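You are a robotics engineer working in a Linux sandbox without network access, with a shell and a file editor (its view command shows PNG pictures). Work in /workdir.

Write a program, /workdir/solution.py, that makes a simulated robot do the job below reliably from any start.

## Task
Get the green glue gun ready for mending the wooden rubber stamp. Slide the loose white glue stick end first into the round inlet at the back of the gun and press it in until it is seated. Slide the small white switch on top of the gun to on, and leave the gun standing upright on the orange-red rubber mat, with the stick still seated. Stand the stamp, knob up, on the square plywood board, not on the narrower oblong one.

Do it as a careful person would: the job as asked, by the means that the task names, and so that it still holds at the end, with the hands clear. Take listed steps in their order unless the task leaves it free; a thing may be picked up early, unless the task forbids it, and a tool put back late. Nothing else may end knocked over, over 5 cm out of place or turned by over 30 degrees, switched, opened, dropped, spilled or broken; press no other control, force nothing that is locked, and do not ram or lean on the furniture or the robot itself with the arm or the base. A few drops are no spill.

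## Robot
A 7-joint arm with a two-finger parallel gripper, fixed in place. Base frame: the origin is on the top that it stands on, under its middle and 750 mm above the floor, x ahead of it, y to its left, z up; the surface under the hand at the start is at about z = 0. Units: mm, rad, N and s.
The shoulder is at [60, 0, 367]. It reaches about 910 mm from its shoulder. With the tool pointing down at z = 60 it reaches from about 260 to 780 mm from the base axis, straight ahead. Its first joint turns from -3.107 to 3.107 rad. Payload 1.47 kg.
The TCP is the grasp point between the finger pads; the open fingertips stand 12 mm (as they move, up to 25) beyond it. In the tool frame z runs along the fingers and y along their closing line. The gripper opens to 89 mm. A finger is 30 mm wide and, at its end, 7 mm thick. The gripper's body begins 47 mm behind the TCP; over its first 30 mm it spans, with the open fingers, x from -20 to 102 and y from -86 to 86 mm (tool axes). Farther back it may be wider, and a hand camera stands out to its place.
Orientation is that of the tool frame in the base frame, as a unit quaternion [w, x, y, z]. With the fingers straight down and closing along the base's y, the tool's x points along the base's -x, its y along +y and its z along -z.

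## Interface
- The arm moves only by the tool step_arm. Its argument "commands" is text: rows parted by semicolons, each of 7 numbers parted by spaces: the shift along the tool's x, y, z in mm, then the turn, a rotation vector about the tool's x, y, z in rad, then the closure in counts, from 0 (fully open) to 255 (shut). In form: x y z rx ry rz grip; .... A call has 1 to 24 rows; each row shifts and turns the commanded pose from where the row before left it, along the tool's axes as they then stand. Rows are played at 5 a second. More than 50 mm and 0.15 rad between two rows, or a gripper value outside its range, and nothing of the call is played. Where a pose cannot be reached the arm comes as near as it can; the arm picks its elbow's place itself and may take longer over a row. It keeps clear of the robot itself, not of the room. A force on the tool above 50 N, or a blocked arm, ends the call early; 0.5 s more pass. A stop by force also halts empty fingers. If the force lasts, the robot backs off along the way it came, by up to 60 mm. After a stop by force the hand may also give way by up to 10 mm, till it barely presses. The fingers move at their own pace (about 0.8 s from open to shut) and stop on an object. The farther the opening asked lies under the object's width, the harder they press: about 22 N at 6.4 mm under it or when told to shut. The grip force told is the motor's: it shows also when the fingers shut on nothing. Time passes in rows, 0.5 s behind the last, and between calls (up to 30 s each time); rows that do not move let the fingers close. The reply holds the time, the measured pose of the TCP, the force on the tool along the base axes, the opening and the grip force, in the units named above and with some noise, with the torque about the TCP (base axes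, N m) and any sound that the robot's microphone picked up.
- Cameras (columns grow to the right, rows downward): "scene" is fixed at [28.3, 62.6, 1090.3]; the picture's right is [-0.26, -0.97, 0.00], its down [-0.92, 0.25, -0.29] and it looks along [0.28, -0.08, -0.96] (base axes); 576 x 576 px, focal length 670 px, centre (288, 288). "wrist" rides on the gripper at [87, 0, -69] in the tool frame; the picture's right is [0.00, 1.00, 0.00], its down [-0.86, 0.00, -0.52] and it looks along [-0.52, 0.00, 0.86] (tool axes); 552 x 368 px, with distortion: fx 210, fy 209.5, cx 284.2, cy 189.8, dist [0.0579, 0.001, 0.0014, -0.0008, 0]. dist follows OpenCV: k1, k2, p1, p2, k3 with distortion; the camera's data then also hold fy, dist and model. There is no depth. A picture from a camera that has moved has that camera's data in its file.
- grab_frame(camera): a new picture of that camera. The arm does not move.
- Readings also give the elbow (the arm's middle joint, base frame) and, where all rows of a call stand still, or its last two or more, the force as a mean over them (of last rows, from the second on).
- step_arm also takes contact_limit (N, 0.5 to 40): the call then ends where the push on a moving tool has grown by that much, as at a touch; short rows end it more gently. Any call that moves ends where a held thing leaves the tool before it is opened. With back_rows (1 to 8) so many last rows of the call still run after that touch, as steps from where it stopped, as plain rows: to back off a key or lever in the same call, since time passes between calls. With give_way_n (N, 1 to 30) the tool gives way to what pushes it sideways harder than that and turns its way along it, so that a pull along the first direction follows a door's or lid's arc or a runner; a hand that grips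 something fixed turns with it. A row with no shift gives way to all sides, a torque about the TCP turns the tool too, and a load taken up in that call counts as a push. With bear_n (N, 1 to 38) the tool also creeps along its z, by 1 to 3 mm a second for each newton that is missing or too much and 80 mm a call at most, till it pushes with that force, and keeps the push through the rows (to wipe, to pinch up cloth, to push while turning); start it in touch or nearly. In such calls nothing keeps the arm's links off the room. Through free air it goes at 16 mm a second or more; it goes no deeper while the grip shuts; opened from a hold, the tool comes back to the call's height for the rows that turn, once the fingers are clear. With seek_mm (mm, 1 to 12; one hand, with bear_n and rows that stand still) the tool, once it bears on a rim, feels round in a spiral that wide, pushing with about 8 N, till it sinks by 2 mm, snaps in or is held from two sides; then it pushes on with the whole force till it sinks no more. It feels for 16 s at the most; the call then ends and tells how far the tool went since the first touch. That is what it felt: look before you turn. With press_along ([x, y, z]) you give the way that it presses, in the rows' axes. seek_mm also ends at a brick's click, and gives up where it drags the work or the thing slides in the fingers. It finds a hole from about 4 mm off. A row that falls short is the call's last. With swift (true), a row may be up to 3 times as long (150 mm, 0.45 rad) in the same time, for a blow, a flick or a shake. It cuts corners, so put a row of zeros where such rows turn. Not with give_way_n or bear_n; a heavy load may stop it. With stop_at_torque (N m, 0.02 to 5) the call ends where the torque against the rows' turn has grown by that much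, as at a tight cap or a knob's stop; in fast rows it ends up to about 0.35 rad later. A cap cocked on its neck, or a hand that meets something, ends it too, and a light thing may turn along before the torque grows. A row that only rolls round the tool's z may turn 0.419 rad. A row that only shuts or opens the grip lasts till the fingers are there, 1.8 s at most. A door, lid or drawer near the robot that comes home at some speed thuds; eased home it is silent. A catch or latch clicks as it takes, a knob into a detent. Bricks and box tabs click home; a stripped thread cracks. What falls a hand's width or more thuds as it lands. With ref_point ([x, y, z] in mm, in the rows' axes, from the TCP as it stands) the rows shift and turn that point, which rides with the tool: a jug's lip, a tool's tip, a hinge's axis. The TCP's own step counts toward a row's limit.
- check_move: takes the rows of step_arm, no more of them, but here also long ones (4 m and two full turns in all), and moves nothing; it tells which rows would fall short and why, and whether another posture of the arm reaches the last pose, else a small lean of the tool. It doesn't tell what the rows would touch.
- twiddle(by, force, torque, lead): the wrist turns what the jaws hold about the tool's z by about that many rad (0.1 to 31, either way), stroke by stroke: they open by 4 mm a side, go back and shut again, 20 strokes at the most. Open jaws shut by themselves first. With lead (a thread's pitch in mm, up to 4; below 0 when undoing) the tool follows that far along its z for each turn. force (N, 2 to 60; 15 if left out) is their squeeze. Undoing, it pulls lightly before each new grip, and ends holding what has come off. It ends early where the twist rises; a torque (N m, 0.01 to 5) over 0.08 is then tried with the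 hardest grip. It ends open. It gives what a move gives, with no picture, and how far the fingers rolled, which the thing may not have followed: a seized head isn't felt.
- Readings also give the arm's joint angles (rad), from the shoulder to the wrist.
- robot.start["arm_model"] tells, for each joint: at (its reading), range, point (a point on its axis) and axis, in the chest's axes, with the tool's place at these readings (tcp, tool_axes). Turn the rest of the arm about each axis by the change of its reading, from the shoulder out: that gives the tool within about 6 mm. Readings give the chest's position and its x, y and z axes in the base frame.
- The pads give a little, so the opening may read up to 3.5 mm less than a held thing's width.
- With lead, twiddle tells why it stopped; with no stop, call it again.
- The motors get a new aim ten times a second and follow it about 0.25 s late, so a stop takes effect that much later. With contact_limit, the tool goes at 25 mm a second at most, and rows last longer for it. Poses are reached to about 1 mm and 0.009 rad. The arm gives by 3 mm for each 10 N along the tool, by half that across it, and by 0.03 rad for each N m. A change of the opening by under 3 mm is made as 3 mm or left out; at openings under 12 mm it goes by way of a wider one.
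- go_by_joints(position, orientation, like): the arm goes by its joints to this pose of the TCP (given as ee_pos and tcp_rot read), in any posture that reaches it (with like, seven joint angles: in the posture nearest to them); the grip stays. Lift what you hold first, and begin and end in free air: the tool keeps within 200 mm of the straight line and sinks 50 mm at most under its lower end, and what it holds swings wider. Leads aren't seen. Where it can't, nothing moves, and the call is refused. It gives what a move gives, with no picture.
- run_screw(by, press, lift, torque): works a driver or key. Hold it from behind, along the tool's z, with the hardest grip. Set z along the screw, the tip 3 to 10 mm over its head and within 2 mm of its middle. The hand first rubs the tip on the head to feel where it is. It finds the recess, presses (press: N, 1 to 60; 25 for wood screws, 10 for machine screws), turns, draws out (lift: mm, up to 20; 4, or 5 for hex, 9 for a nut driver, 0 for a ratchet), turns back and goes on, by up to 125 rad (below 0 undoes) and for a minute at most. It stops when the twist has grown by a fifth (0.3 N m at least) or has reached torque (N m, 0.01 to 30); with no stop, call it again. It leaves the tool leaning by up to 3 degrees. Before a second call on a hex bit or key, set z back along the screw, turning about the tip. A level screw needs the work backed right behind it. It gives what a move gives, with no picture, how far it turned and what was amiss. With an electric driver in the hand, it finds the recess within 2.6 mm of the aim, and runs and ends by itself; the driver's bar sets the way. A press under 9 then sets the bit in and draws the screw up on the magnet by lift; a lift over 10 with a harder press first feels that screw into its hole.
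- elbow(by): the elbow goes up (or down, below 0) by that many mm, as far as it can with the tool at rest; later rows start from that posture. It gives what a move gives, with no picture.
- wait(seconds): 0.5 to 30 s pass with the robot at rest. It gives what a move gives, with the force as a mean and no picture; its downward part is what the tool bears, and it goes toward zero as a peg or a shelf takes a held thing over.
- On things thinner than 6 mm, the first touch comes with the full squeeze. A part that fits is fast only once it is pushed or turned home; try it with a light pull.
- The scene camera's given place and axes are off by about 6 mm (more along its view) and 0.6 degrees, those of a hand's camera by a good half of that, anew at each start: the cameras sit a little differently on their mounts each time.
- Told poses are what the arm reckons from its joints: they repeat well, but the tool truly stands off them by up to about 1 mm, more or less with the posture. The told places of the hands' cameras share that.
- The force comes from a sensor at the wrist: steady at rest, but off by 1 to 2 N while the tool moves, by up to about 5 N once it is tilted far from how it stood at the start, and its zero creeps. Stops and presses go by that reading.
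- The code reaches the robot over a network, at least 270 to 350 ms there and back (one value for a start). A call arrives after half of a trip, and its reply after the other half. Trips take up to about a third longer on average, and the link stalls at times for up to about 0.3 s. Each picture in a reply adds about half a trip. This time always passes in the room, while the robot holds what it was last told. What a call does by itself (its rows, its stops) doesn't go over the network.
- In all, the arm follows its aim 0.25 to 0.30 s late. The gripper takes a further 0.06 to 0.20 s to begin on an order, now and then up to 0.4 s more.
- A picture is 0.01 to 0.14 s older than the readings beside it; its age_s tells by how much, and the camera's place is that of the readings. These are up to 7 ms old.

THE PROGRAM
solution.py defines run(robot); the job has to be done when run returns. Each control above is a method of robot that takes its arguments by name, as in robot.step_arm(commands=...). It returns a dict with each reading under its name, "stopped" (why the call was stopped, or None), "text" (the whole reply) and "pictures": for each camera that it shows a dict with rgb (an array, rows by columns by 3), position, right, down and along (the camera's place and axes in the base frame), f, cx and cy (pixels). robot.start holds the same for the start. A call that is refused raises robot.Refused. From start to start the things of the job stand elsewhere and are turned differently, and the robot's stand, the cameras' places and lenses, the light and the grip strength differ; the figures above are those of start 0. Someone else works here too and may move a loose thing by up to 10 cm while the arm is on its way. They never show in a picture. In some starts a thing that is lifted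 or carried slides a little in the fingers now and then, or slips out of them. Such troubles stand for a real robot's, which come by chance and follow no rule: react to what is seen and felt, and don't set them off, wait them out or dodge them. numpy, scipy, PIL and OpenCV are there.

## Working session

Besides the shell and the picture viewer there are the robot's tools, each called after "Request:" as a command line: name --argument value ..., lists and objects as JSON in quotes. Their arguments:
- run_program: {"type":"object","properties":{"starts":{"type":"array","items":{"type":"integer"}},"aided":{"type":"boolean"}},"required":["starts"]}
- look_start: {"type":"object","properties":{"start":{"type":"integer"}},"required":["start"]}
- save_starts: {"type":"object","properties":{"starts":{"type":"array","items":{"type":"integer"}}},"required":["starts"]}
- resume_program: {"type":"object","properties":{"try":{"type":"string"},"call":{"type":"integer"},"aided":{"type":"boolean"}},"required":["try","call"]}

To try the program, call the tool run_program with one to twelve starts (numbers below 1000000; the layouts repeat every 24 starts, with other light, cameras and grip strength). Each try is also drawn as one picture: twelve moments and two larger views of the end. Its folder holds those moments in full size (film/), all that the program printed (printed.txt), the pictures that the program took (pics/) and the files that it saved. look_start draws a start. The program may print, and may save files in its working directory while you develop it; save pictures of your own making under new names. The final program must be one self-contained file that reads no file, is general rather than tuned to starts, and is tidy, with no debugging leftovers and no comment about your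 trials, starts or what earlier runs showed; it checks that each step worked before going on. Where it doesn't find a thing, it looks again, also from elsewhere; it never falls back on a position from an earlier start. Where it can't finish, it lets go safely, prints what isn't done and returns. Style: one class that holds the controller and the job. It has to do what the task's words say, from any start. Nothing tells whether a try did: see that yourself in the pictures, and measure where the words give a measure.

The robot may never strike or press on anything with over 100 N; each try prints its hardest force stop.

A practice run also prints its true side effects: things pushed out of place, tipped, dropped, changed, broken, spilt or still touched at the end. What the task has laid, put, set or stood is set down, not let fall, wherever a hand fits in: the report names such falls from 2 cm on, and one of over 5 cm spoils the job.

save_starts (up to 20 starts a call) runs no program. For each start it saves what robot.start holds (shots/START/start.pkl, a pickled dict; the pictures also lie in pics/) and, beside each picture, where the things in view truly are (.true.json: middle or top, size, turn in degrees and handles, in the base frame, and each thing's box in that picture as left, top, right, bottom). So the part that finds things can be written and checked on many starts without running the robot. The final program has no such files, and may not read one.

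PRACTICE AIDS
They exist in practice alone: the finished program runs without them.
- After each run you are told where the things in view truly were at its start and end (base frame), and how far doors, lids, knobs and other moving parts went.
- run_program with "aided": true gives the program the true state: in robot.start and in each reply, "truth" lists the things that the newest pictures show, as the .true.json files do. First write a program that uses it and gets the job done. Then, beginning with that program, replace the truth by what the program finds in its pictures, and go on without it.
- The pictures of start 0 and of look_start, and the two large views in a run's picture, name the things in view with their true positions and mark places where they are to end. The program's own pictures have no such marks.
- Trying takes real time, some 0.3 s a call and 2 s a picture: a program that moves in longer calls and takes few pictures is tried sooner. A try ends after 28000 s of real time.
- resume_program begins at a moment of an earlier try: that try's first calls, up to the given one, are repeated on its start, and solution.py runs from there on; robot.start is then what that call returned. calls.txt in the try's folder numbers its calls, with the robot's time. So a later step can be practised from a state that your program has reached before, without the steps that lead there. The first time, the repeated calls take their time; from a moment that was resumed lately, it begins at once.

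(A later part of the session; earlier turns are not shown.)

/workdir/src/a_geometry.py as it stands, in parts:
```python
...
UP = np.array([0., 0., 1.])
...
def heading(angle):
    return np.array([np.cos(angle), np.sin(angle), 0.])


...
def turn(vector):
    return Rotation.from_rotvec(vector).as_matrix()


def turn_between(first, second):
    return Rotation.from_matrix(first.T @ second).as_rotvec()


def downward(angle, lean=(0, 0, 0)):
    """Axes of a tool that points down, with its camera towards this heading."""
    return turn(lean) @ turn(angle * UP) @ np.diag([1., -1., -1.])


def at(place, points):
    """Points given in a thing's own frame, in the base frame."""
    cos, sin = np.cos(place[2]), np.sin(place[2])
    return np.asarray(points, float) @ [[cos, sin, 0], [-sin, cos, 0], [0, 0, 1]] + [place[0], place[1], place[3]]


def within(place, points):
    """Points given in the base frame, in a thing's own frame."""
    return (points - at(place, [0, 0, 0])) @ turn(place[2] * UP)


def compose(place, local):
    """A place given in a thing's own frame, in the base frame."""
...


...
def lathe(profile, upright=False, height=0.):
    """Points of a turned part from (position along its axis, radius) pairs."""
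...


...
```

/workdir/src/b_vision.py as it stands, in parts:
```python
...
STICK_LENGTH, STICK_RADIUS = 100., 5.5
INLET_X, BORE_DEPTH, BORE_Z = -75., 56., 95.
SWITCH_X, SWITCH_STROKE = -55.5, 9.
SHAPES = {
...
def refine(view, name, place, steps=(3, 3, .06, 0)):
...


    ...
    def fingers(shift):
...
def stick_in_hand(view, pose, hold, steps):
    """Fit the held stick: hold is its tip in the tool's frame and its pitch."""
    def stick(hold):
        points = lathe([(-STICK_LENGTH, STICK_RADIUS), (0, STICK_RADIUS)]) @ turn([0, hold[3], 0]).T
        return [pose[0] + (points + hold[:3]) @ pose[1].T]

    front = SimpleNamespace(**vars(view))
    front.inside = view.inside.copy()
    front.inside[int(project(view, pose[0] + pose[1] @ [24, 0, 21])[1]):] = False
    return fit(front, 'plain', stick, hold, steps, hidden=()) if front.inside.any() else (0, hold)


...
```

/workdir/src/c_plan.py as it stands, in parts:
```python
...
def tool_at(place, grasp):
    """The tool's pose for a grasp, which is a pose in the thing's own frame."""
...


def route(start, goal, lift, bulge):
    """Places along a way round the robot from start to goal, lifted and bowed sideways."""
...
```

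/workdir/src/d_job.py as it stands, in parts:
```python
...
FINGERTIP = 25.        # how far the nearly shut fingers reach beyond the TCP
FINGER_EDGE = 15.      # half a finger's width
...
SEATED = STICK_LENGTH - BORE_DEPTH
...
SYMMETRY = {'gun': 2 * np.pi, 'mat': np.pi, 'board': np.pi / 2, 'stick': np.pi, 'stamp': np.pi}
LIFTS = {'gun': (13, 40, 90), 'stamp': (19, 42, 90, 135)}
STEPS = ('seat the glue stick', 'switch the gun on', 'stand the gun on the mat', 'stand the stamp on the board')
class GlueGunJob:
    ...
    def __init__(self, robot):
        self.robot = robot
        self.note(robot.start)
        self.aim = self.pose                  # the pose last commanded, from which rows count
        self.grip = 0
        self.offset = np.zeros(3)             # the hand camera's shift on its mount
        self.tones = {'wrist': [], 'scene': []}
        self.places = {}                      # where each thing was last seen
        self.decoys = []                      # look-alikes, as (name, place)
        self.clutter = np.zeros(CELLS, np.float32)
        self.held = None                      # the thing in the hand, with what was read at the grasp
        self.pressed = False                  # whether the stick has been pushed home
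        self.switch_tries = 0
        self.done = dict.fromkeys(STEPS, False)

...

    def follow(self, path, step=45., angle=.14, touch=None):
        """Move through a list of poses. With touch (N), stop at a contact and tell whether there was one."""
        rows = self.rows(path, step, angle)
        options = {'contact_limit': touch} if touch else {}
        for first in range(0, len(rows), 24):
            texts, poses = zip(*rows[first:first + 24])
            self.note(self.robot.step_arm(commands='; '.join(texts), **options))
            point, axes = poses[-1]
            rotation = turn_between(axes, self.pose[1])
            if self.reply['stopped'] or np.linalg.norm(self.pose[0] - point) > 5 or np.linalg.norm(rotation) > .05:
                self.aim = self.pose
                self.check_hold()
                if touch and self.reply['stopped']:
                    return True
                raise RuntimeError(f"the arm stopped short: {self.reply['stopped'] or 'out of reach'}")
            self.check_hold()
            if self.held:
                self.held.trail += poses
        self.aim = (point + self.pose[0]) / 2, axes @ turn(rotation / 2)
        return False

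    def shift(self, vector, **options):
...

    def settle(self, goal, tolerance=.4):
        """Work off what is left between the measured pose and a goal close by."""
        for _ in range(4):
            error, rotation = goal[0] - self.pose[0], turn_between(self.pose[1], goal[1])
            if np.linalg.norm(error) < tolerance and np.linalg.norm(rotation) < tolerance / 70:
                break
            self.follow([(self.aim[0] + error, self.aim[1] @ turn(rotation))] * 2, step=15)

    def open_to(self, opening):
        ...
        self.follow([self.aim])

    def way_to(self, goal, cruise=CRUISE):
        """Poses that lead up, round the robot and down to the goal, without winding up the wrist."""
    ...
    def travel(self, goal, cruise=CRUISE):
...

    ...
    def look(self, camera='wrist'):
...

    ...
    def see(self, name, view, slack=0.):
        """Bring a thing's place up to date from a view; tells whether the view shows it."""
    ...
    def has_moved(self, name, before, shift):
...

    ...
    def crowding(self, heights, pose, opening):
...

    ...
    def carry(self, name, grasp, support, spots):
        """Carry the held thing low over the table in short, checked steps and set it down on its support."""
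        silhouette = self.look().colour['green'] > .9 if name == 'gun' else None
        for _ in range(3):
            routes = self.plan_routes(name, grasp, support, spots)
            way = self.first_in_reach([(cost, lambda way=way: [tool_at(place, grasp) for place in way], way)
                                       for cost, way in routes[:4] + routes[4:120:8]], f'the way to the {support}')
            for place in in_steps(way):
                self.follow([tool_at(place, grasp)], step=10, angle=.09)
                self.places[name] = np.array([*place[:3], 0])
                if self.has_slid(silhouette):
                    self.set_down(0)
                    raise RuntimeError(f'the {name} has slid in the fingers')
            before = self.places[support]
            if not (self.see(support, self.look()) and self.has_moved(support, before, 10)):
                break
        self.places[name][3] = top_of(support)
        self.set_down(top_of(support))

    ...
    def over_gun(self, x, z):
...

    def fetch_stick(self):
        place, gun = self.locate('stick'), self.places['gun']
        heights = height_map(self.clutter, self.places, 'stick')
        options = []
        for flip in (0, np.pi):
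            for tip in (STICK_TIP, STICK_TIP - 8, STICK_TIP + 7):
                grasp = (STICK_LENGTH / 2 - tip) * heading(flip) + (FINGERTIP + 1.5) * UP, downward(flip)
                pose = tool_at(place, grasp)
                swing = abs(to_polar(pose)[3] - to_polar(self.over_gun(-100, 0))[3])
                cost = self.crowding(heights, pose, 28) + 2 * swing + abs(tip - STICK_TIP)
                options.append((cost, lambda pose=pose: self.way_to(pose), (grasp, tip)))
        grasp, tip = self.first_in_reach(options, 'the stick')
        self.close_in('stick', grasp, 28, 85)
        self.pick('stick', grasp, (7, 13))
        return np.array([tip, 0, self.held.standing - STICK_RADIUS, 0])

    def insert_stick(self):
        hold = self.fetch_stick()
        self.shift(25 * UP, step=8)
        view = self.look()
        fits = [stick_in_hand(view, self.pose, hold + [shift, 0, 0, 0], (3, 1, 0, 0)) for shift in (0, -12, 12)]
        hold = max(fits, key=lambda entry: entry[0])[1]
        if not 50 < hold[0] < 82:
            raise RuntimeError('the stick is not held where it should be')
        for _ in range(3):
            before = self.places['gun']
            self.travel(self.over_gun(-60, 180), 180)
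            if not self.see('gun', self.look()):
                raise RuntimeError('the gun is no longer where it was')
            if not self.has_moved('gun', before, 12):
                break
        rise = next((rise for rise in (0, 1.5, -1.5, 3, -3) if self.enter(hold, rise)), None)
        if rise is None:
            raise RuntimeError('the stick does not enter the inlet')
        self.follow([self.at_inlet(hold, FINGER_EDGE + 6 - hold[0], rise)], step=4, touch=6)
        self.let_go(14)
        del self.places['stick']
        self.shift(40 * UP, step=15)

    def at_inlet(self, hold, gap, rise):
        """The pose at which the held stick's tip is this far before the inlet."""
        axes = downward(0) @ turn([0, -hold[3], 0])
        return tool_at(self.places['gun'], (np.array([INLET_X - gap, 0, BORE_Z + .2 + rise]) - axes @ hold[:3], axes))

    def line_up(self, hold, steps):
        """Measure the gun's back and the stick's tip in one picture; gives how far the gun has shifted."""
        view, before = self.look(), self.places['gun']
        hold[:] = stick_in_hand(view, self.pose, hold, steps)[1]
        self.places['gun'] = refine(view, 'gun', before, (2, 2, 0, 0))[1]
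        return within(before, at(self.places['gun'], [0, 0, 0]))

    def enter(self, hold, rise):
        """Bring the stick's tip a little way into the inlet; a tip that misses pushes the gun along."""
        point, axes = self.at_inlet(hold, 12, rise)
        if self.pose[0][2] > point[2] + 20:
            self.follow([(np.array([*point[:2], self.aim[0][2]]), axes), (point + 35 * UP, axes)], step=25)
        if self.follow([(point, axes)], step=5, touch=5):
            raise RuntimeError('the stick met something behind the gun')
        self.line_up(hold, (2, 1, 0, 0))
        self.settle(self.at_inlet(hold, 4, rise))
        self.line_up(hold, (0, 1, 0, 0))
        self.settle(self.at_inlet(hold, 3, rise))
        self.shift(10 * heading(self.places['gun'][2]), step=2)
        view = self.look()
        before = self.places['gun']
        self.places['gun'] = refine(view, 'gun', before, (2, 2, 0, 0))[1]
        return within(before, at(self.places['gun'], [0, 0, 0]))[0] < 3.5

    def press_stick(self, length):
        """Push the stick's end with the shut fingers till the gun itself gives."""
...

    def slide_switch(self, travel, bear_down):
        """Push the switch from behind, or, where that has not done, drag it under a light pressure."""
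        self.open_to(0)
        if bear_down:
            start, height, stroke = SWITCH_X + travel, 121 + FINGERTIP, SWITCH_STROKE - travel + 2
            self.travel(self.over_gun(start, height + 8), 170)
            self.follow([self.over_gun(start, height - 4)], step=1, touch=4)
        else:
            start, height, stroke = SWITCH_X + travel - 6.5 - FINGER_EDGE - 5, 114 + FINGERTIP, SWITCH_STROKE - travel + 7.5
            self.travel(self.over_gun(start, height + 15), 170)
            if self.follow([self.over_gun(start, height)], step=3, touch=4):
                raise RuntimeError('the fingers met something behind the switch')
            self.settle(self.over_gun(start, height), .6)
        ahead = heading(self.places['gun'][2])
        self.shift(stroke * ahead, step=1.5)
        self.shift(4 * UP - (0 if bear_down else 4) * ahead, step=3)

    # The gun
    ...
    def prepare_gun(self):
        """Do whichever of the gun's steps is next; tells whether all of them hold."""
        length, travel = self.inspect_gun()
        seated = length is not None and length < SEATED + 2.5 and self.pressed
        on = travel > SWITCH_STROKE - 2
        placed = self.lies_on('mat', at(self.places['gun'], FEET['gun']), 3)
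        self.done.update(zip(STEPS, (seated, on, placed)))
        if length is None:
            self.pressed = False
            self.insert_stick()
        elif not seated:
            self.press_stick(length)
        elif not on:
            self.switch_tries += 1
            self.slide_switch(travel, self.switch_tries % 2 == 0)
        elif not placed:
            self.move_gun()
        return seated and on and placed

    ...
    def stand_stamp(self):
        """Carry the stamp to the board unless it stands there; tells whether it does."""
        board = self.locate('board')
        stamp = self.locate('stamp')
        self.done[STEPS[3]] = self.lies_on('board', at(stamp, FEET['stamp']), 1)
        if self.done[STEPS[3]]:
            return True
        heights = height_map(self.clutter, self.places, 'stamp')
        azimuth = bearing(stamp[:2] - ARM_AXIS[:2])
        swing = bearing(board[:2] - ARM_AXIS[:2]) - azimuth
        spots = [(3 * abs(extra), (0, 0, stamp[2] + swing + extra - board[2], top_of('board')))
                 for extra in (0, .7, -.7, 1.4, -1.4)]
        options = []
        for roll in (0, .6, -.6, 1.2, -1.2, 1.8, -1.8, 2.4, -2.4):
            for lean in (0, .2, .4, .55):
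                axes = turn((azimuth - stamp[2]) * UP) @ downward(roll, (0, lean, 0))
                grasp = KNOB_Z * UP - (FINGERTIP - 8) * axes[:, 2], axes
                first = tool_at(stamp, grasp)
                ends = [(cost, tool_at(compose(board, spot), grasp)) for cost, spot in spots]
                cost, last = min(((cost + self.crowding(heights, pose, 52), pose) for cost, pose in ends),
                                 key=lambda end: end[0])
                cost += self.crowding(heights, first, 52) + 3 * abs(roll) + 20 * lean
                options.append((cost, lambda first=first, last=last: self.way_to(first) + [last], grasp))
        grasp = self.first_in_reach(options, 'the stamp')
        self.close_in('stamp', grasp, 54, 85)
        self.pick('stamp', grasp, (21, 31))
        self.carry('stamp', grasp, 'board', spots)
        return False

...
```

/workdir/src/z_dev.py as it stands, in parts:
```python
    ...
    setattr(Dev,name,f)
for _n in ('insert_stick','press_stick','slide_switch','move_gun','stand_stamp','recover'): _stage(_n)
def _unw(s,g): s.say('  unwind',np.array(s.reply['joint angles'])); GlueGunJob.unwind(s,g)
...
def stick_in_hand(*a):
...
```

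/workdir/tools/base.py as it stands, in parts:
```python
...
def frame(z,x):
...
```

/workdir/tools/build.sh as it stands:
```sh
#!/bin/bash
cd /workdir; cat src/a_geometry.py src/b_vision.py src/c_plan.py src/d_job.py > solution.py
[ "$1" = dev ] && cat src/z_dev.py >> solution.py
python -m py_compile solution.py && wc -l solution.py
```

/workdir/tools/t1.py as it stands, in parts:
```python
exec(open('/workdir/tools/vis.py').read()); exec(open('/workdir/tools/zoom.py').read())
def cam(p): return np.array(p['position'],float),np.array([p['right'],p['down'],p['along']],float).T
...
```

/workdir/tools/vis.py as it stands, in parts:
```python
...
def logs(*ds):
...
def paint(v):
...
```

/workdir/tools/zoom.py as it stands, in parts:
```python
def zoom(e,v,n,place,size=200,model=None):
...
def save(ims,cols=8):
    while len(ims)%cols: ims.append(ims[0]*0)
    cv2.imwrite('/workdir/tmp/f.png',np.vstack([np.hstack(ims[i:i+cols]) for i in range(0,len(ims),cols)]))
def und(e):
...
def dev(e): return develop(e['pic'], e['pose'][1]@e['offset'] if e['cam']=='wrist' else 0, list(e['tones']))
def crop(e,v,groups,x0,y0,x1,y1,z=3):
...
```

```bash
cd /workdir && python - <<'E'
import re
p='src/d_job.py'; s=open(p).read()
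def rep(a,b,n=1):
    global s
    assert s.count(a)==n,(a,s.count(a)); s=s.replace(a,b)
rep('''    def follow(self, path, step=45., angle=.14, touch=None):
        """Move through a list of poses. With touch (N), stop at a contact and tell whether there was one."""
        rows = self.rows(path, step, angle)
        options = {'contact_limit': touch} if touch else {}
''','''    def follow(self, path, step=45., angle=.14, touch=None, **options):
        """Move through a list of poses. With touch (N), stop at a contact and tell whether there was one."""
        rows = self.rows(path, step, angle)
        if touch:
            options['contact_limit'] = touch
''')
rep('''        for _ in range(4):
            error, rotation = goal[0] - self.pose[0], turn_between(self.pose[1], goal[1])
            if np.linalg.norm(error) < tolerance and np.linalg.norm(rotation) < tolerance / 70:
                break
            self.follow([(self.aim[0] + error, self.aim[1] @ turn(rotation))] * 2, step=15)
''','''        for gain in (1, .7, .6, .6, .6, .6):
            error, rotation = goal[0] - self.pose[0], turn_between(self.pose[1], goal[1])
            if np.linalg.norm(error) < tolerance and np.linalg.norm(rotation) < tolerance / 70:
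                break
            self.follow([(self.aim[0] + gain * error, self.aim[1] @ turn(gain * rotation))] * 2, step=15)
''')
rep("def settle(self, goal, tolerance=.4)","def settle(self, goal, tolerance=.5)")
rep('''        rise = next((rise for rise in (0, 1.5, -1.5, 3, -3) if self.enter(hold, rise)), None)
        if rise is None:
            raise RuntimeError('the stick does not enter the inlet')
        self.follow([self.at_inlet(hold, FINGER_EDGE + 6 - hold[0], rise)], step=4, touch=6)
''','''        trim = next((trim for trim in INLET_TRIMS if self.enter(hold, trim)), None)
        if trim is None:
            raise RuntimeError('the stick does not enter the inlet')
        self.follow([self.at_inlet(hold, FINGER_EDGE + 6 - hold[0], trim)], step=4, touch=6)
''')
rep('''    def at_inlet(self, hold, gap, rise):
        """The pose at which the held stick's tip is this far before the inlet."""
        axes = downward(0) @ turn([0, -hold[3], 0])
        return tool_at(self.places['gun'], (np.array([INLET_X - gap, 0, BORE_Z + .2 + rise]) - axes @ hold[:3], axes))
''','''    def at_inlet(self, hold, gap, trim):
        """The pose at which the held stick's tip is this far before the inlet, trimmed sideways and upwards."""
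        tip = np.array([INLET_X - gap, trim[0], BORE_Z + trim[1]])
        return tool_at(self.places['gun'], (tip - downward(0) @ hold, downward(0)))
''')
rep('''    def line_up(self, hold, steps):
        """Measure the gun's back and the stick's tip in one picture; gives how far the gun has shifted."""
        view, before = self.look(), self.places['gun']
        hold[:] = stick_in_hand(view, self.pose, hold, steps)[1]
''','''    def line_up(self, hold, steps):
        """Measure the gun's back and the stick's tip in one picture; gives how far the gun has gone ahead."""
        view, before = self.look(), self.places['gun']
        if any(steps):
            hold[:] = stick_in_hand(view, self.pose, hold, steps)[1]
''')
rep('''        return within(before, at(self.places['gun'], [0, 0, 0]))

    def enter(self, hold, rise):''','''        return within(before, at(self.places['gun'], [0, 0, 0]))[0]

    def enter(self, hold, trim):''')
rep("point, axes = self.at_inlet(hold, 12, rise)","point, axes = self.at_inlet(hold, 12, trim)")
rep('''        self.line_up(hold, (2, 1, 0, 0))
        self.settle(self.at_inlet(hold, 4, rise))
        self.line_up(hold, (0, 1, 0, 0))
        self.settle(self.at_inlet(hold, 3, rise))
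        self.shift(10 * heading(self.places['gun'][2]), step=2)
        view = self.look()
        before = self.places['gun']
        self.places['gun'] = refine(view, 'gun', before, (2, 2, 0, 0))[1]
        return within(before, at(self.places['gun'], [0, 0, 0]))[0] < 3.5
''','''        self.line_up(hold, (2, 1, 0))
        self.settle(self.at_inlet(hold, 4, trim), 1.)
        self.line_up(hold, (0, 1, 0))
        self.settle(self.at_inlet(hold, 3, trim))
        self.shift(10 * heading(self.places['gun'][2]), step=1.5)
        return self.line_up(hold, (0, 0, 0)) < 3.5
''')
rep("return np.array([tip, 0, self.held.standing - STICK_RADIUS, 0])","return np.array([tip, 0, self.held.standing - STICK_RADIUS])")
rep("hold + [shift, 0, 0, 0], (3, 1, 0, 0))","hold + [shift, 0, 0], (3, 1, 0))")
rep("LIFTS = {","INLET_TRIMS = ((0, .2), (0, 1.4), (0, -.9), (0, 2.7), (0, -2), (1, .2), (-1, .2), (0, 4.2))\nLIFTS = {")
rep('''    def slide_switch(self, travel, bear_down):
        """Push the switch from behind, or, where that has not done, drag it under a light pressure."""
        self.open_to(0)
        if bear_down:
            start, height, stroke = SWITCH_X + travel, 121 + FINGERTIP, SWITCH_STROKE - travel + 2
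            self.travel(self.over_gun(start, height + 8), 170)
            self.follow([self.over_gun(start, height - 4)], step=1, touch=4)
        else:
            start, height, stroke = SWITCH_X + travel - 6.5 - FINGER_EDGE - 5, 114 + FINGERTIP, SWITCH_STROKE - travel + 7.5
            self.travel(self.over_gun(start, height + 15), 170)
            if self.follow([self.over_gun(start, height)], step=3, touch=4):
                raise RuntimeError('the fingers met something behind the switch')
            self.settle(self.over_gun(start, height), .6)
        ahead = heading(self.places['gun'][2])
        self.shift(stroke * ahead, step=1.5)
        self.shift(4 * UP - (0 if bear_down else 4) * ahead, step=3)
''','''    def wipe_switch(self, travel):
        """Slide the switch under a light pressure, which also keeps the gun from sliding along."""
        start, height = SWITCH_X + travel, SWITCH_Z + FINGERTIP
        self.open_to(0)
        self.travel(self.over_gun(start, height + 8), 170)
        self.settle(self.over_gun(start, height + 4), .8)
        if not self.shift(-10 * UP, step=1, touch=3):
            raise RuntimeError('the fingers have missed the switch')
        self.follow([self.aim] * 5, bear_n=5)
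        self.shift((SWITCH_STROKE - travel + 4) * heading(self.places['gun'][2]), step=1, bear_n=5)
        self.shift(8 * UP, step=2)

    def push_switch(self, travel):
        """Push the switch from behind with the edge of the shut fingers."""
        start, height = SWITCH_X + travel - FINGER_EDGE - 11.5, SWITCH_Z - 7 + FINGERTIP
        self.open_to(0)
        self.travel(self.over_gun(start, height + 15), 170)
        if self.follow([self.over_gun(start, height)], step=3, touch=4):
            raise RuntimeError('the fingers met something behind the switch')
        self.settle(self.over_gun(start, height), .6)
        ahead = heading(self.places['gun'][2])
        self.shift((SWITCH_STROKE - travel + 9) * ahead, step=1.5)
        self.shift(4 * UP - 4 * ahead, step=3)
''')
rep('''        seated = length is not None and length < SEATED + 2.5 and self.pressed
        on = travel > SWITCH_STROKE - 2
''','''        if self.pressed and length is not None:
            self.seated_length, self.pressed = min(length, SEATED + 1), False
        seated = length is not None and length < self.seated_length + 1.3
        on = travel > SWITCH_STROKE - 1.7
''')
rep('''            self.pressed = False
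            self.insert_stick()''','''            self.seated_length = 0
            self.insert_stick()''')
rep("            self.slide_switch(travel, self.switch_tries % 2 == 0)","            (self.wipe_switch if self.switch_tries % 2 else self.push_switch)(travel)")
rep('''        self.pressed = False                  # whether the stick has been pushed home
''','''        self.pressed = False                  # whether the stick has just been pushed home
        self.seated_length = 0                # how far it stood out after that
''')
rep('''                ends = [(cost, tool_at(compose(board, spot), grasp)) for cost, spot in spots]
                cost, last = min(((cost + self.crowding(heights, pose, 52), pose) for cost, pose in ends),
                                 key=lambda end: end[0])
                cost += self.crowding(heights, first, 52) + 3 * abs(roll) + 20 * lean
                options.append((cost, lambda first=first, last=last: self.way_to(first) + [last], grasp))
''','''                ends = [(cost, compose(board, spot)) for cost, spot in spots]
                cost, goal = min(((cost + self.crowding(heights, tool_at(goal, grasp), 52), goal) for cost, goal in ends),
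                                 key=lambda end: end[0])
                cost += self.crowding(heights, first, 52) + 3 * abs(roll) + 20 * lean
                way = [tool_at(place, grasp) for place in route(stamp, goal, LIFTS['stamp'][0], 0)]
                options.append((cost, lambda first=first, way=way: self.way_to(first) + way, grasp))
''')
rep("if not (self.see(support, self.look()) and self.has_moved(support, before, 10)):","if not (self.see(support, self.look(), slack=.1) and self.has_moved(support, before, 10)):")
open(p,'w').write(s)
p='src/b_vision.py'; s=open(p).read()
rep("SWITCH_X, SWITCH_STROKE = -55.5, 9.","SWITCH_X, SWITCH_Z, SWITCH_STROKE = -55.5, 121., 9.")
rep('''    """Fit the held stick: hold is its tip in the tool's frame and its pitch."""
    def stick(hold):
        points = lathe([(-STICK_LENGTH, STICK_RADIUS), (0, STICK_RADIUS)]) @ turn([0, hold[3], 0]).T
        return [pose[0] + (points + hold[:3]) @ pose[1].T]
''','''    """Fit the held stick, given by hold: its tip in the tool's frame."""
    def stick(tip):
        return [pose[0] + (lathe([(-STICK_LENGTH, STICK_RADIUS), (0, STICK_RADIUS)]) + tip) @ pose[1].T]
''')
open(p,'w').write(s)
p='src/z_dev.py'; s=open(p).read()
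rep("'slide_switch'","'wipe_switch','push_switch'")
open(p,'w').write(s)
E
tools/build.sh dev; grep -n 'out of reach' -B8 runs/022_start0/dev.txt | cut -c1-200 | head -30;  grep -n 'stopped short' -B8 runs/024_start12/dev.txt | cut -c1-200 | head -30
```

```text
1147 solution.py
67-[230]   see #42 stamp True q=0.97 shift 1.1 err [ 2.  -1.5  0.7]
68-[238]   picked stamp 27.5 [156.3 328.3  79. ] polar [-2.4  0.   0. ] j [-0.9 -0.4  2.3  2.6  0.8  0.4  1.8]
69-[238]   plan the way to the board checks 1 cost 13.5 lift 24.0 turn -48.8 from [156.3 327.8] mid [299.7 252.4] to [479.9 203.5]
70-[262]   inhand #43 stamp [-0.   2.2 39.9] tilt 2 op 27.5
71-[262]   see #43 board True q=0.78 shift 2.6 err [-2.7 -1.7 -0.1]
72-[271] > stand_stamp
73-[276]   see #44 board True q=1.00 shift 1.4 err [-1.7 -0.8 -0.4]
74-[278]   see #45 stamp True q=0.70 shift 2.9 err [-0.3 -2.5  0.8]
75:[287]    reply [ 292.2 -204.2  235.1] F [-0.3, 0.0, 0.7] op 54.0 None ['out of reach, approached as far as the arm can: row 6 (row 6: joint 1, 7 at its end (1 is at the shoulder); short by 15.0 mm 
76:!!! Setback: the arm stopped short: out of reach.
84-[282]   unwind [-1.1 -0.5 -0.   2.8 -0.   0.8  0. ]
85-[290] > stand_stamp
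86-[295]   see #46 board True q=1.00 shift 0.3 err [ 2.3 -0.2 -0.4]
87-[302]   see #47 stamp True q=0.83 shift 0.3 err [ 0.4  4.2 -1.3]
88-!!! Setback: the stamp is out of reach.
89-[302] > recover
90-[302]   unwind [-1.1 -0.5 -0.   2.8 -0.   0.8  0. ]
91-[309] > stand_stamp
92:!!! Setback: the arm stopped short: out of reach.
```

Request:
run_program --starts '[12,14,10,16,17,19]' --aided true

```text
start 12: the program ran to its end; ended at 304 s after 209 calls; force stops 0; side effects: none; picture: runs/026_start12/film.png
truly, at the start (base frame, mm): hot melt stick middle [270.0, -120.0, 5.0], turned -90.0 degrees; glue gun inlet top [436.0, -181.0, 95.0], turned 44.0 degrees; glue gun switch middle [463.0, -156.0, 117.0], slid to 0.0 (shut 0.0, open 9.0); rubber stamp middle [158.0, -224.0, 38.0], turned -131.0 degrees; plywood coaster blank middle [165.0, 330.0, 3.0], turned 106.0 degrees; glue gun middle [422.0, -194.0, 56.0], turned -138.0 degrees; iron rest top [390.0, -378.0, 6.0], turned -99.0 degrees
truly, at the end (base frame, mm): hot melt stick middle [460.0, -391.0, 100.0], turned -99.0 degrees; glue gun inlet top [410.0, -383.0, 101.0], turned -42.0 degrees; glue gun switch middle [437.0, -387.0, 123.0], slid to 9.0 (shut 0.0, open 9.0); rubber stamp middle [163.0, 331.0, 43.0], turned 8.0 degrees; plywood coaster blank middle [165.0, 330.0, 3.0], turned 106.0 degrees; glue gun middle [391.0, -380.0, 62.0], turned 170.0 degrees; silicone iron rest middle [390.0, -378.0, 3.0], turned -99.0 degrees; glue drip tile middle [450.0, -38.0, 3.0], turned 94.0 degrees
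truly, parts that move: glue gun switch slides from 0 (shut) to 9 (open) mm: 0 at the start, 0 to 9 on the way, 9 at the end; dryer switch slides from 0 (shut) to 9 (open) mm: 0 at the start, 0 to 0 on the way, 0 at the end; glue pump slides from 0 (shut) to 13 (open) mm: -0 at the start, -0 to -0 on the way, -0 at the end; glue gun trigger slides from 0 (shut) to 13 (open) mm: -0 at the start, -0 to -0 on the way, -0 at the end; ink pad lid turns from 0 (shut) to 180 (open) degrees: 180 at the start, 180 to 180 on the way, 180 at the end
The job is done.

start 14: the program ran to its end; ended at 622 s after 426 calls; force stops 0; side effects: none; picture: runs/026_start14/film.png
truly, at the start (base frame, mm): hot melt stick middle [170.0, 280.0, 5.0], turned -90.0 degrees; glue gun inlet top [370.0, 199.0, 95.0], turned -75.0 degrees; glue gun switch middle [381.0, 164.0, 117.0], slid to 0.0 (shut 0.0, open 9.0); rubber stamp middle [194.0, 336.0, 38.0], turned -16.0 degrees; plywood coaster blank middle [174.0, 420.0, 3.0], turned 175.0 degrees; glue gun middle [364.0, 217.0, 56.0], turned 107.0 degrees; iron rest top [373.0, 1.0, 6.0], turned -112.0 degrees; dryer switch middle [420.0, 495.0, 58.0], slid to 0.0 (shut 0.0, open 9.0); craft dryer middle [420.0, 520.0, 27.0], turned 90.0 degrees; glue drip tile middle [350.0, 362.0, 3.0], turned 94.0 degrees
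truly, at the end (base frame, mm): hot melt stick middle [436.0, -24.0, 100.0], turned -114.0 degrees; glue gun inlet top [390.0, -5.0, 101.0], turned -11.0 degrees; glue gun switch middle [415.0, -15.0, 123.0], slid to 9.0 (shut 0.0, open 9.0); rubber stamp middle [174.0, 421.0, 43.0], turned -10.0 degrees; plywood coaster blank middle [174.0, 420.0, 3.0], turned 175.0 degrees; glue gun middle [372.0, 2.0, 62.0], turned 158.0 degrees; silicone iron rest middle [373.0, 1.0, 3.0], turned -112.0 degrees
truly, parts that move: glue gun switch slides from 0 (shut) to 9 (open) mm: 0 at the start, 0 to 9 on the way, 9 at the end; dryer switch slides from 0 (shut) to 9 (open) mm: 0 at the start, 0 to 0 on the way, 0 at the end; glue gun trigger slides from 0 (shut) to 13 (open) mm: -0 at the start, -0 to -0 on the way, -0 at the end
[82]   see #16 gun True q=0.87 shift 33.1 err [ 0.2 -0.7  0.1]
[404]   enter (0, 0.2) False F [0.3, -0.5, 0.1]
[417]   enter (0, 1.4) False F [0.5, -0.8, -0.3]
[431]   enter (0, -0.9) False F [0.7, -0.6, 0.0]
[439]   enter (0, 2.7) False F [0.3, -1.0, -0.2]
The job is done.

start 10: the program ran to its end; ended at 367 s after 248 calls; force stops 0; side effects: none; picture: runs/026_start10/film.png
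truly, at the start (base frame, mm): hot melt stick middle [318.0, 78.0, 5.0], turned -135.0 degrees; glue gun inlet top [429.0, -96.0, 95.0], turned -76.0 degrees; glue gun switch middle [442.0, -130.0, 117.0], slid to 0.0 (shut 0.0, open 9.0); rubber stamp middle [187.0, 323.0, 38.0], turned 84.0 degrees; plywood coaster blank middle [436.0, 97.0, 3.0], turned 51.0 degrees; glue gun middle [422.0, -78.0, 56.0], turned 111.0 degrees; iron rest top [232.0, -204.0, 6.0], turned -134.0 degrees; dryer switch middle [647.0, 53.0, 58.0], slid to 0.0 (shut 0.0, open 9.0); glue drip tile middle [503.0, 8.0, 3.0], turned 49.0 degrees
truly, at the end (base frame, mm): hot melt stick middle [279.0, -251.0, 100.0], turned -135.0 degrees; glue gun inlet top [243.0, -216.0, 101.0], turned -67.0 degrees; glue gun switch middle [263.0, -235.0, 123.0], slid to 9.0 (shut 0.0, open 9.0); rubber stamp middle [437.0, 94.0, 43.0], turned 30.0 degrees; plywood coaster blank middle [436.0, 97.0, 3.0], turned 51.0 degrees; glue gun middle [229.0, -203.0, 62.0], turned 137.0 degrees; silicone iron rest middle [232.0, -204.0, 3.0], turned -134.0 degrees
truly, parts that move: glue gun switch slides from 0 (shut) to 9 (open) mm: 0 at the start, 0 to 9 on the way, 9 at the end; dryer switch slides from 0 (shut) to 9 (open) mm: 0 at the start, 0 to 0 on the way, 0 at the end; glue gun trigger slides from 0 (shut) to 13 (open) mm: -0 at the start, -0 to -0 on the way, -0 at the end
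Setback: the fingers have missed the stick.
[76]   see #12 stick True q=0.60 shift 75.9 err [ 2.1 -0.4 -0.2]
Setback: the gun has slid in the fingers.
The job is done.

start 16: the program ran to its end; ended at 259 s after 193 calls; force stops 0; side effects: none; picture: runs/026_start16/film.png
truly, at the start (base frame, mm): hot melt stick middle [318.0, 78.0, 5.0], turned -135.0 degrees; glue gun inlet top [429.0, -96.0, 95.0], turned 159.0 degrees; glue gun switch middle [394.0, -84.0, 117.0], slid to 0.0 (shut 0.0, open 9.0); rubber stamp middle [197.0, 218.0, 38.0], turned 21.0 degrees; plywood coaster blank middle [378.0, 153.0, 3.0], turned 116.0 degrees; glue gun middle [447.0, -102.0, 56.0], turned -19.0 degrees; iron rest top [197.0, -196.0, 6.0], turned -162.0 degrees; flat paste brush middle [547.0, 301.0, 87.0], turned 45.0 degrees; glue pump middle [698.0, 335.0, 166.0], slid to -0.0 (shut 0.0, open 13.0); brush pot middle [566.0, 283.0, 40.0], turned 45.0 degrees
truly, at the end (base frame, mm): hot melt stick middle [221.0, -260.0, 100.0], turned 17.0 degrees; glue gun inlet top [206.0, -213.0, 101.0], turned -56.0 degrees; glue gun switch middle [214.0, -238.0, 123.0], slid to 9.0 (shut 0.0, open 9.0); rubber stamp middle [377.0, 155.0, 43.0], turned -12.0 degrees; plywood coaster blank middle [378.0, 153.0, 3.0], turned 116.0 degrees; glue gun middle [199.0, -195.0, 62.0], turned 108.0 degrees; silicone iron rest middle [197.0, -196.0, 3.0], turned -162.0 degrees
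truly, parts that move: glue gun switch slides from 0 (shut) to 9 (open) mm: 0 at the start, 0 to 9 on the way, 9 at the end; glue pump slides from 0 (shut) to 13 (open) mm: -0 at the start, -0 to -0 on the way, -0 at the end; dryer switch slides from 0 (shut) to 9 (open) mm: 0 at the start, 0 to 0 on the way, 0 at the end; glue gun trigger slides from 0 (shut) to 13 (open) mm: -0 at the start, -0 to -0 on the way, -0 at the end
The job is done.

start 17: the program ran to its end; ended at 270 s after 183 calls; force stops 0; side effects: none; picture: runs/026_start17/film.png
truly, at the start (base frame, mm): hot melt stick middle [270.0, -120.0, 5.0], turned -90.0 degrees; glue gun inlet top [371.0, -286.0, 95.0], turned -12.0 degrees; glue gun switch middle [407.0, -292.0, 117.0], slid to 0.0 (shut 0.0, open 9.0); rubber stamp middle [205.0, -187.0, 38.0], turned -70.0 degrees; plywood coaster blank middle [302.0, 67.0, 3.0], turned -21.0 degrees; glue gun middle [353.0, -283.0, 56.0], turned 170.0 degrees; iron rest top [367.0, -451.0, 6.0], turned -93.0 degrees; glue drip tile middle [450.0, -38.0, 3.0], turned 94.0 degrees; dryer switch middle [520.0, 95.0, 58.0], slid to 0.0 (shut 0.0, open 9.0); craft dryer middle [520.0, 120.0, 27.0], turned 90.0 degrees
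truly, at the end (base frame, mm): hot melt stick middle [436.0, -455.0, 100.0], turned -92.0 degrees; glue gun inlet top [386.0, -452.0, 101.0], turned 18.0 degrees; glue gun switch middle [413.0, -454.0, 123.0], slid to 9.0 (shut 0.0, open 9.0); rubber stamp middle [303.0, 66.0, 43.0], turned -3.0 degrees; plywood coaster blank middle [302.0, 67.0, 3.0], turned -21.0 degrees; glue gun middle [367.0, -452.0, 62.0], turned 177.0 degrees; iron rest top [367.0, -451.0, 6.0], turned -93.0 degrees; silicone iron rest middle [367.0, -451.0, 3.0], turned -93.0 degrees
truly, parts that move: glue gun switch slides from 0 (shut) to 9 (open) mm: 0 at the start, 0 to 9 on the way, 9 at the end; dryer switch slides from 0 (shut) to 9 (open) mm: 0 at the start, 0 to 0 on the way, 0 at the end; glue pump slides from 0 (shut) to 13 (open) mm: -0 at the start, -0 to -0 on the way, -0 at the end; glue gun trigger slides from 0 (shut) to 13 (open) mm: -0 at the start, -0 to -0 on the way, -0 at the end
The job is done.

start 19: the program ran to its end; ended at 539 s after 402 calls; force stops 0; side effects: none; picture: runs/026_start19/film.png
truly, at the start (base frame, mm): hot melt stick middle [170.0, 280.0, 5.0], turned -90.0 degrees; glue gun inlet top [401.0, 165.0, 95.0], turned 152.0 degrees; glue gun switch middle [367.0, 176.0, 117.0], slid to 0.0 (shut 0.0, open 9.0); rubber stamp middle [204.0, 371.0, 38.0], turned 162.0 degrees; plywood coaster blank middle [307.0, 482.0, 3.0], turned -153.0 degrees; glue gun middle [420.0, 159.0, 56.0], turned -19.0 degrees; iron rest top [376.0, -46.0, 6.0], turned -132.0 degrees
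truly, at the end (base frame, mm): hot melt stick middle [426.0, -93.0, 100.0], turned -132.0 degrees; glue gun inlet top [390.0, -58.0, 101.0], turned -54.0 degrees; glue gun switch middle [410.0, -76.0, 123.0], slid to 9.0 (shut 0.0, open 9.0); rubber stamp middle [306.0, 483.0, 43.0], turned 156.0 degrees; plywood coaster blank middle [307.0, 482.0, 3.0], turned -153.0 degrees; glue gun middle [376.0, -45.0, 62.0], turned 137.0 degrees; iron rest top [376.0, -46.0, 6.0], turned -132.0 degrees; glue drip tile middle [350.0, 362.0, 3.0], turned 94.0 degrees; flat paste brush middle [174.0, 600.0, 87.0], turned 90.0 degrees; dryer switch middle [420.0, 495.0, 58.0], slid to 0.0 (shut 0.0, open 9.0); brush pot middle [200.0, 600.0, 40.0], turned 90.0 degrees; craft dryer middle [420.0, 520.0, 27.0], turned 90.0 degrees
truly, parts that move: glue gun switch slides from 0 (shut) to 9 (open) mm: 0 at the start, 0 to 9 on the way, 9 at the end; dryer switch slides from 0 (shut) to 9 (open) mm: 0 at the start, 0 to 0 on the way, 0 at the end; glue gun trigger slides from 0 (shut) to 13 (open) mm: -0 at the start, -0 to -0 on the way, -0 at the end; glue pump slides from 0 (shut) to 13 (open) mm: -0 at the start, -0 to -0 on the way, -0 at the end
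Setback: the gun cannot be made out.
Setback: the gun cannot be made out.
Setback: the gun cannot be made out.
Setback: the gun cannot be made out.
Setback: the gun cannot be made out.
Setback: the gun cannot be made out.
Setback: the gun cannot be made out.
Setback: the gun cannot be made out.
Setback: the gun cannot be made out.
Setback: the gun cannot be made out.
Setback: the gun cannot be made out.
Setback: the gun cannot be made out.
Setback: the gun cannot be made out.
Setback: the gun cannot be made out.
Setback: the gun cannot be made out.
Setback: the gun cannot be made out.
Not done: stand the gun on the mat.
```

```bash
cd /workdir && cat > tools/st.sh <<'E'
#!/bin/bash
for d in "$@"; do echo "== $d: $(grep -o 'enter ([^)]*) [A-Za-z]*' $d/dev.txt | cut -c7- | tr '\n' ';')"; grep -E 'state length|> [a-z]*_switch|> press|> move|> insert|!!! S' $d/dev.txt | uniq | sed -E 's/^\[[0-9]+\] //; s/state length/L/; s/tilt 0//; s/ true /\//g; s/switch /s/; s/Setback: //' | uniq | tr '\n' '|' | cut -c1-900; echo; done
E
chmod +x tools/st.sh; tools/st.sh runs/026_*; grep -n -m1 -B14 'cannot be made' runs/026_start19/dev.txt | cut -c1-200; sed -n 1,60p runs/026_start14/dev.txt | grep -v 'hold q' | cut -c1-160
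```

```text
== runs/026_start10: (0, 0.2) True;
L None/-207.9 s0.8/0.0 |> insert_stick|!!! the fingers have missed the stick.|L None/-148.6 s0.9/0.0 |> insert_stick|L 54.4/56.7 s1.0/0.0 |> press_stick|L 42.7/44.6 s0.9/0.0 |> wipe_switch|L 43.4/43.7 s9.7/9.0 |> move_gun|!!! the gun has slid in the fingers.|L 55.5/56.9 s9.8/9.0 |> press_stick|L 42.1/43.5 s9.9/9.0 |> move_gun|L 42.4/44.3 s10.2/9.0 |L 41.5/44.3 s10.8/9.0 |

== runs/026_start12: (0, 0.2) True;
L None/-88.4 s1.0/0.0 |> insert_stick|L 54.6/57.1 s1.4/0.0 |> press_stick|L 42.1/44.3 s1.4/0.0 |> wipe_switch|L 42.4/44.3 s9.9/9.0 |> move_gun|L 42.4/44.9 s10.6/9.0 |L 42.5/44.9 s10.5/9.0 |

== runs/026_start14: (0, 0.2) True;(0, 0.2) False;(0, 1.4) False;(0, -0.9) False;(0, 2.7) False;(0, -2) True;
L None/-142.0 s0.1/0.0 |> insert_stick|L 86.1/160.3 s0.7/0.0 |> press_stick|L 86.3/160.3 s0.5/0.0 |> press_stick|L 87.4/160.3 s1.0/0.0 |> press_stick|L 86.8/160.3 s0.8/0.0 |> press_stick|L 86.6/160.3 s0.5/0.0 |> press_stick|L 86.9/160.3 s0.5/0.0 |> press_stick|L 86.5/160.3 s0.1/0.0 |> press_stick|L 86.8/160.3 s0.5/0.0 |> press_stick|L 86.7/160.3 s0.5/0.0 |> press_stick|L 87.3/160.3 s0.3/0.0 |> press_stick|L 86.1/160.3 s0.8/0.0 |> press_stick|L None/160.3 s-0.0/0.0 |> insert_stick|L 57.1/60.7 s1.0/0.0 |> press_stick|L 42.0/44.3 s0.3/0.0 |> wipe_switch|L 41.7/44.6 s9.3/9.0 |> move_gun|L 41.3/44.1 s10.5/9.0 |L 41.1/44.1 s10.2/9.0 |

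== runs/026_start16: (0, 0.2) True;
L None/155.6 s-0.4/0.0 |> insert_stick|L 55.4/57.2 s-0.1/0.0 |> press_stick|L 43.1/44.6 s0.2/0.0 |> wipe_switch|L 43.3/44.6 s8.8/9.0 |> move_gun|L 43.0/43.6 s9.7/9.0 |L 42.3/43.6 s9.7/9.0 |

== runs/026_start17: (0, 0.2) True;
L None/-135.0 s-0.1/0.0 |> insert_stick|L 54.7/55.2 s0.6/0.0 |> press_stick|L 43.4/44.1 s0.5/0.0 |> wipe_switch|L 42.9/44.1 s9.2/9.0 |> move_gun|L 42.9/44.1 s9.5/9.0 |L 42.4/44.1 s9.5/9.0 |

== runs/026_start19: (0, 0.2) True;
L None/250.8 s-0.2/0.0 |> insert_stick|L 56.2/56.9 s-0.1/0.0 |> press_stick|L 43.7/43.6 s0.4/0.0 |> wipe_switch|L 43.8/43.6 s9.2/9.0 |> move_gun|!!! the gun cannot be made out.|

50-[170]   inhand #32 gun [43.1 -0.7 30.6] tilt 1 op 29.6 F [0.7, 0.5, -2.6] keep 0.95
51-[172]   inhand #33 gun [43.2 -0.7 30.4] tilt 1 op 29.6 F [0.6, 0.4, -2.6] keep 0.95
52-[174]   inhand #34 gun [43.8 -1.2 30.4] tilt 0 op 29.6 F [0.2, -0.1, -2.6] keep 0.96
53-[176]   inhand #35 gun [43.3  0.1 30. ] tilt 0 op 29.6 F [0.2, -0.1, -2.6] keep 0.96
54-[178]   inhand #36 gun [43.3 -1.1 30.6] tilt 0 op 29.6 F [0.1, 0.2, -2.4] keep 0.97
55-[180]   inhand #37 gun [43.6 -0.9 30.7] tilt 0 op 29.6 F [0.3, -0.1, -2.5] keep 0.98
56-[182]   inhand #38 gun [43.4 -0.9 30.5] tilt 1 op 29.6 F [0.3, -0.1, -2.4] keep 0.96
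57-[184]   inhand #39 gun [43.7 -1.1 31.2] tilt 1 op 29.6 F [0.2, -0.2, -2.6] keep 0.96
58-[184]   inhand #40 gun [43.7 -1.1 31.2] tilt 1 op 29.6
59-[184]   see #40 mat True q=0.28 shift 1.1 err [ 0.8  0.  -0.2]
60-[189]    reply [407.5 -74.1  93.1] F [0.3, -0.4, -2.1] op 29.6 stopped in row 5: the force on the tool changed by as much as was aske []
61-[197]   see #41 gun True q=0.91 shift 0.4 err [-0.3  0.   0.3]
62-[200]   see #42 gun True q=0.91 shift 0.3 err [-0.5 -0.2  0.3]
63-[203]   see #43 gun True q=0.91 shift 0.4 err [-0.3  0.1  0.3]
64:!!! Setback: the gun cannot be made out.
[1]   unwind [ 0.7  0.   0.1  1.7 -0.   1.4 -2.3]
[21] survey offset [ 0.7 -3.1 -2.7] gun [-0.2 -2.8  0.3] mat [1.3 2.2 0. ] board [-1.  -1.9  0.1] stick [ 2.7 -0.3  0. ] stamp [0.2 2.5 0. ]
[37]   see #8 gun True q=0.97 shift 2.1 err [ 0.3 -0.8  0.3]
[37] state length None true -142.0 switch 0.1 true 0.0 tilt 0
[37] > insert_stick
[40]   see #9 stick True q=0.54 shift 2.2 err [ 1.   1.1 -0.6]
[40]   plan the stick checks 2 cost 88.8
[46]   see #10 stick True q=0.67 shift 1.8 err [ 0.1 -0.5 -0.6]
[52]   picked stick 10.3 [155.7 279.7  26.7] polar [-1.3 -0.  -0. ] j [ 1.2  0.4 -0.   2.8  0.  -0.1  1.3]
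[54]   inhand #11 stick [14.  -0.4 20.8] tilt 90 op 10.3
[60]   inhand #12 stick [19.5  0.5 23. ] tilt 130 op 10.3
[60]   see #12 gun True q=0.80 shift 1.3 err [ 1.5 -1.1  0.3]
[65]   inhand #13 stick [19.8  0.  22.5] tilt 130 op 10.3
[65]   line_up #13 -1.7 hold [66.4  0.5 21.2] err [-0.2 -0.7  0.3]
[67]   inhand #14 stick [20.2  0.2 23.1] tilt 130 op 10.3
[67]   line_up #14 0.2 hold [66.4  1.  21.2] err [ 0.  -0.7  0.3]
[71]   inhand #15 stick [19.2  0.3 22.8] tilt 130 op 10.3
[71]   line_up #15 0.3 hold [66.4  1.  21.2] err [ 0.4 -0.7  0.3]
[71]   enter (0, 0.2) True F [-0.1, -0.1, 0.1]
[75]    reply [392.4 125.9 116.2] F [-0.1, -0.2, 0.0] op 17.9 None ['heard: thud']
[82]   see #16 gun True q=0.87 shift 33.1 err [ 0.2 -0.7  0.1]
[86]   see #17 gun True q=0.96 shift 0.2 err [-0.  -0.8  0.1]
[86] state length 86.1 true 160.3 switch 0.7 true 0.0 tilt 0
[86] > press_stick
[108]   see #18 gun True q=0.96 shift 0.2 err [ 0.1 -0.7  0.1]
[108] state length 86.3 true 160.3 switch 0.5 true 0.0 tilt 0
[108] > press_stick
[130]   see #19 gun True q=0.96 shift 0.3 err [-0.2 -0.9  0.2]
[130] state length 87.4 true 160.3 switch 1.0 true 0.0 tilt 0
[130] > press_stick
[154]   see #20 gun True q=0.96 shift 0.5 err [ 0.3 -0.7  0.1]
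[154] state length 86.8 true 160.3 switch 0.8 true 0.0 tilt 0
[154] > press_stick
[178]   see #21 gun True q=0.96 shift 0.2 err [ 0.1 -0.7  0.1]
[178] state length 86.6 true 160.3 switch 0.5 true 0.0 tilt 0
[178] > press_stick
[203]   see #22 gun True q=0.96 shift 0.3 err [ 0.2 -0.5  0. ]
[203] state length 86.9 true 160.3 switch 0.5 true 0.0 tilt 0
[203] > press_stick
[224]   see #23 gun True q=0.96 shift 0.5 err [ 0.4 -1.   0.1]
[224] state length 86.5 true 160.3 switch 0.1 true 0.0 tilt 0
[224] > press_stick
[246]   see #24 gun True q=0.96 shift 0.3 err [ 0.1 -0.8  0.1]
[246] state length 86.8 true 160.3 switch 0.5 true 0.0 tilt 0
[246] > press_stick
[268]   see #25 gun True q=0.96 shift 0.3 err [ 0.2 -0.5  0.1]
[268] state length 86.7 true 160.3 switch 0.5 true 0.0 tilt 0
[268] > press_stick
[291]   see #26 gun True q=0.96 shift 0.4 err [ 0.4 -0.9  0.1]
[291] state length 87.3 true 160.3 switch 0.3 true 0.0 tilt 0
[291] > press_stick
[314]   see #27 gun True q=0.96 shift 0.3 err [ 0.1 -0.9  0.1]
[314] state length 86.1 true 160.3 switch 0.8 true 0.0 tilt 0
[314] > press_stick
[335]   see #28 gun True q=0.96 shift 0.2 err [ 0.2 -0.7  0.1]
```

```bash
cd /workdir && cat > tmp/a.py <<'E'
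exec(open('tools/vis.py').read()); exec(open('tools/zoom.py').read())
L=list(logs('026_start14')); M=list(logs('026_start19'))
ims=[]
for e in (L[11],L[12],L[14],L[15],L[17],M[41]):
    v=dev(e)
    ims.append(crop(e,v,[],184,40,384,290,2))
for e in (L[11],L[12],L[14],L[15]):
    v=dev(e); ims.append(cv2.resize(np.uint8(255*v.colour['plain'][40:290,184:384,None].repeat(3,2)),None,fx=2,fy=2))
for e in (L[17],M[41]):
    v=dev(e); ims.append(cv2.resize(paint(v)[40:290,184:384],None,fx=2,fy=2))
save(ims,6)
im=cv2.imread('tmp/f.png'); cv2.imwrite('tmp/f.png',cv2.resize(im,None,fx=.75,fy=.75,interpolation=cv2.INTER_AREA))
E
python tmp/a.py; grep 'hold q' runs/026_start14/dev.txt | head -8; grep -h 'hold q' runs/02[246]*/dev.txt | awk '{print $3}' | sort | uniq -c | tr -s ' \n' ' '
```

```text
[54]     hold q=0.41 [64.2 -0.2 21.2]
[54]     hold q=0.46 [64.1 -0.2 21.2]
[54]     hold q=0.42 [64.1 -0.2 21.2]
[65]     hold q=0.07 [66.4  0.5 21.2]
[67]     hold q=0.04 [66.4  1.  21.2]
[381]     hold q=0.50 [65.  -0.1 20.9]
[381]     hold q=0.50 [64.9 -0.1 20.9]
[381]     hold q=0.50 [65.  -0.1 20.9]
 1 q=-0.02 1 q=0.04 1 q=0.07 1 q=0.09 1 q=0.10 1 q=0.15 1 q=0.20 1 q=0.23 1 q=0.24 1 q=0.26 2 q=0.27 1 q=0.32 5 q=0.34 3 q=0.35 2 q=0.36 7 q=0.37 4 q=0.38 4 q=0.39 3 q=0.41 4 q=0.42 4 q=0.43 3 q=0.44 6 q=0.45 4 q=0.46 7 q=0.47 8 q=0.48 13 q=0.49 21 q=0.50 11 q=0.51 2 q=0.52 1 q=0.54 2 q=0.57 1 q=0.58 
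```

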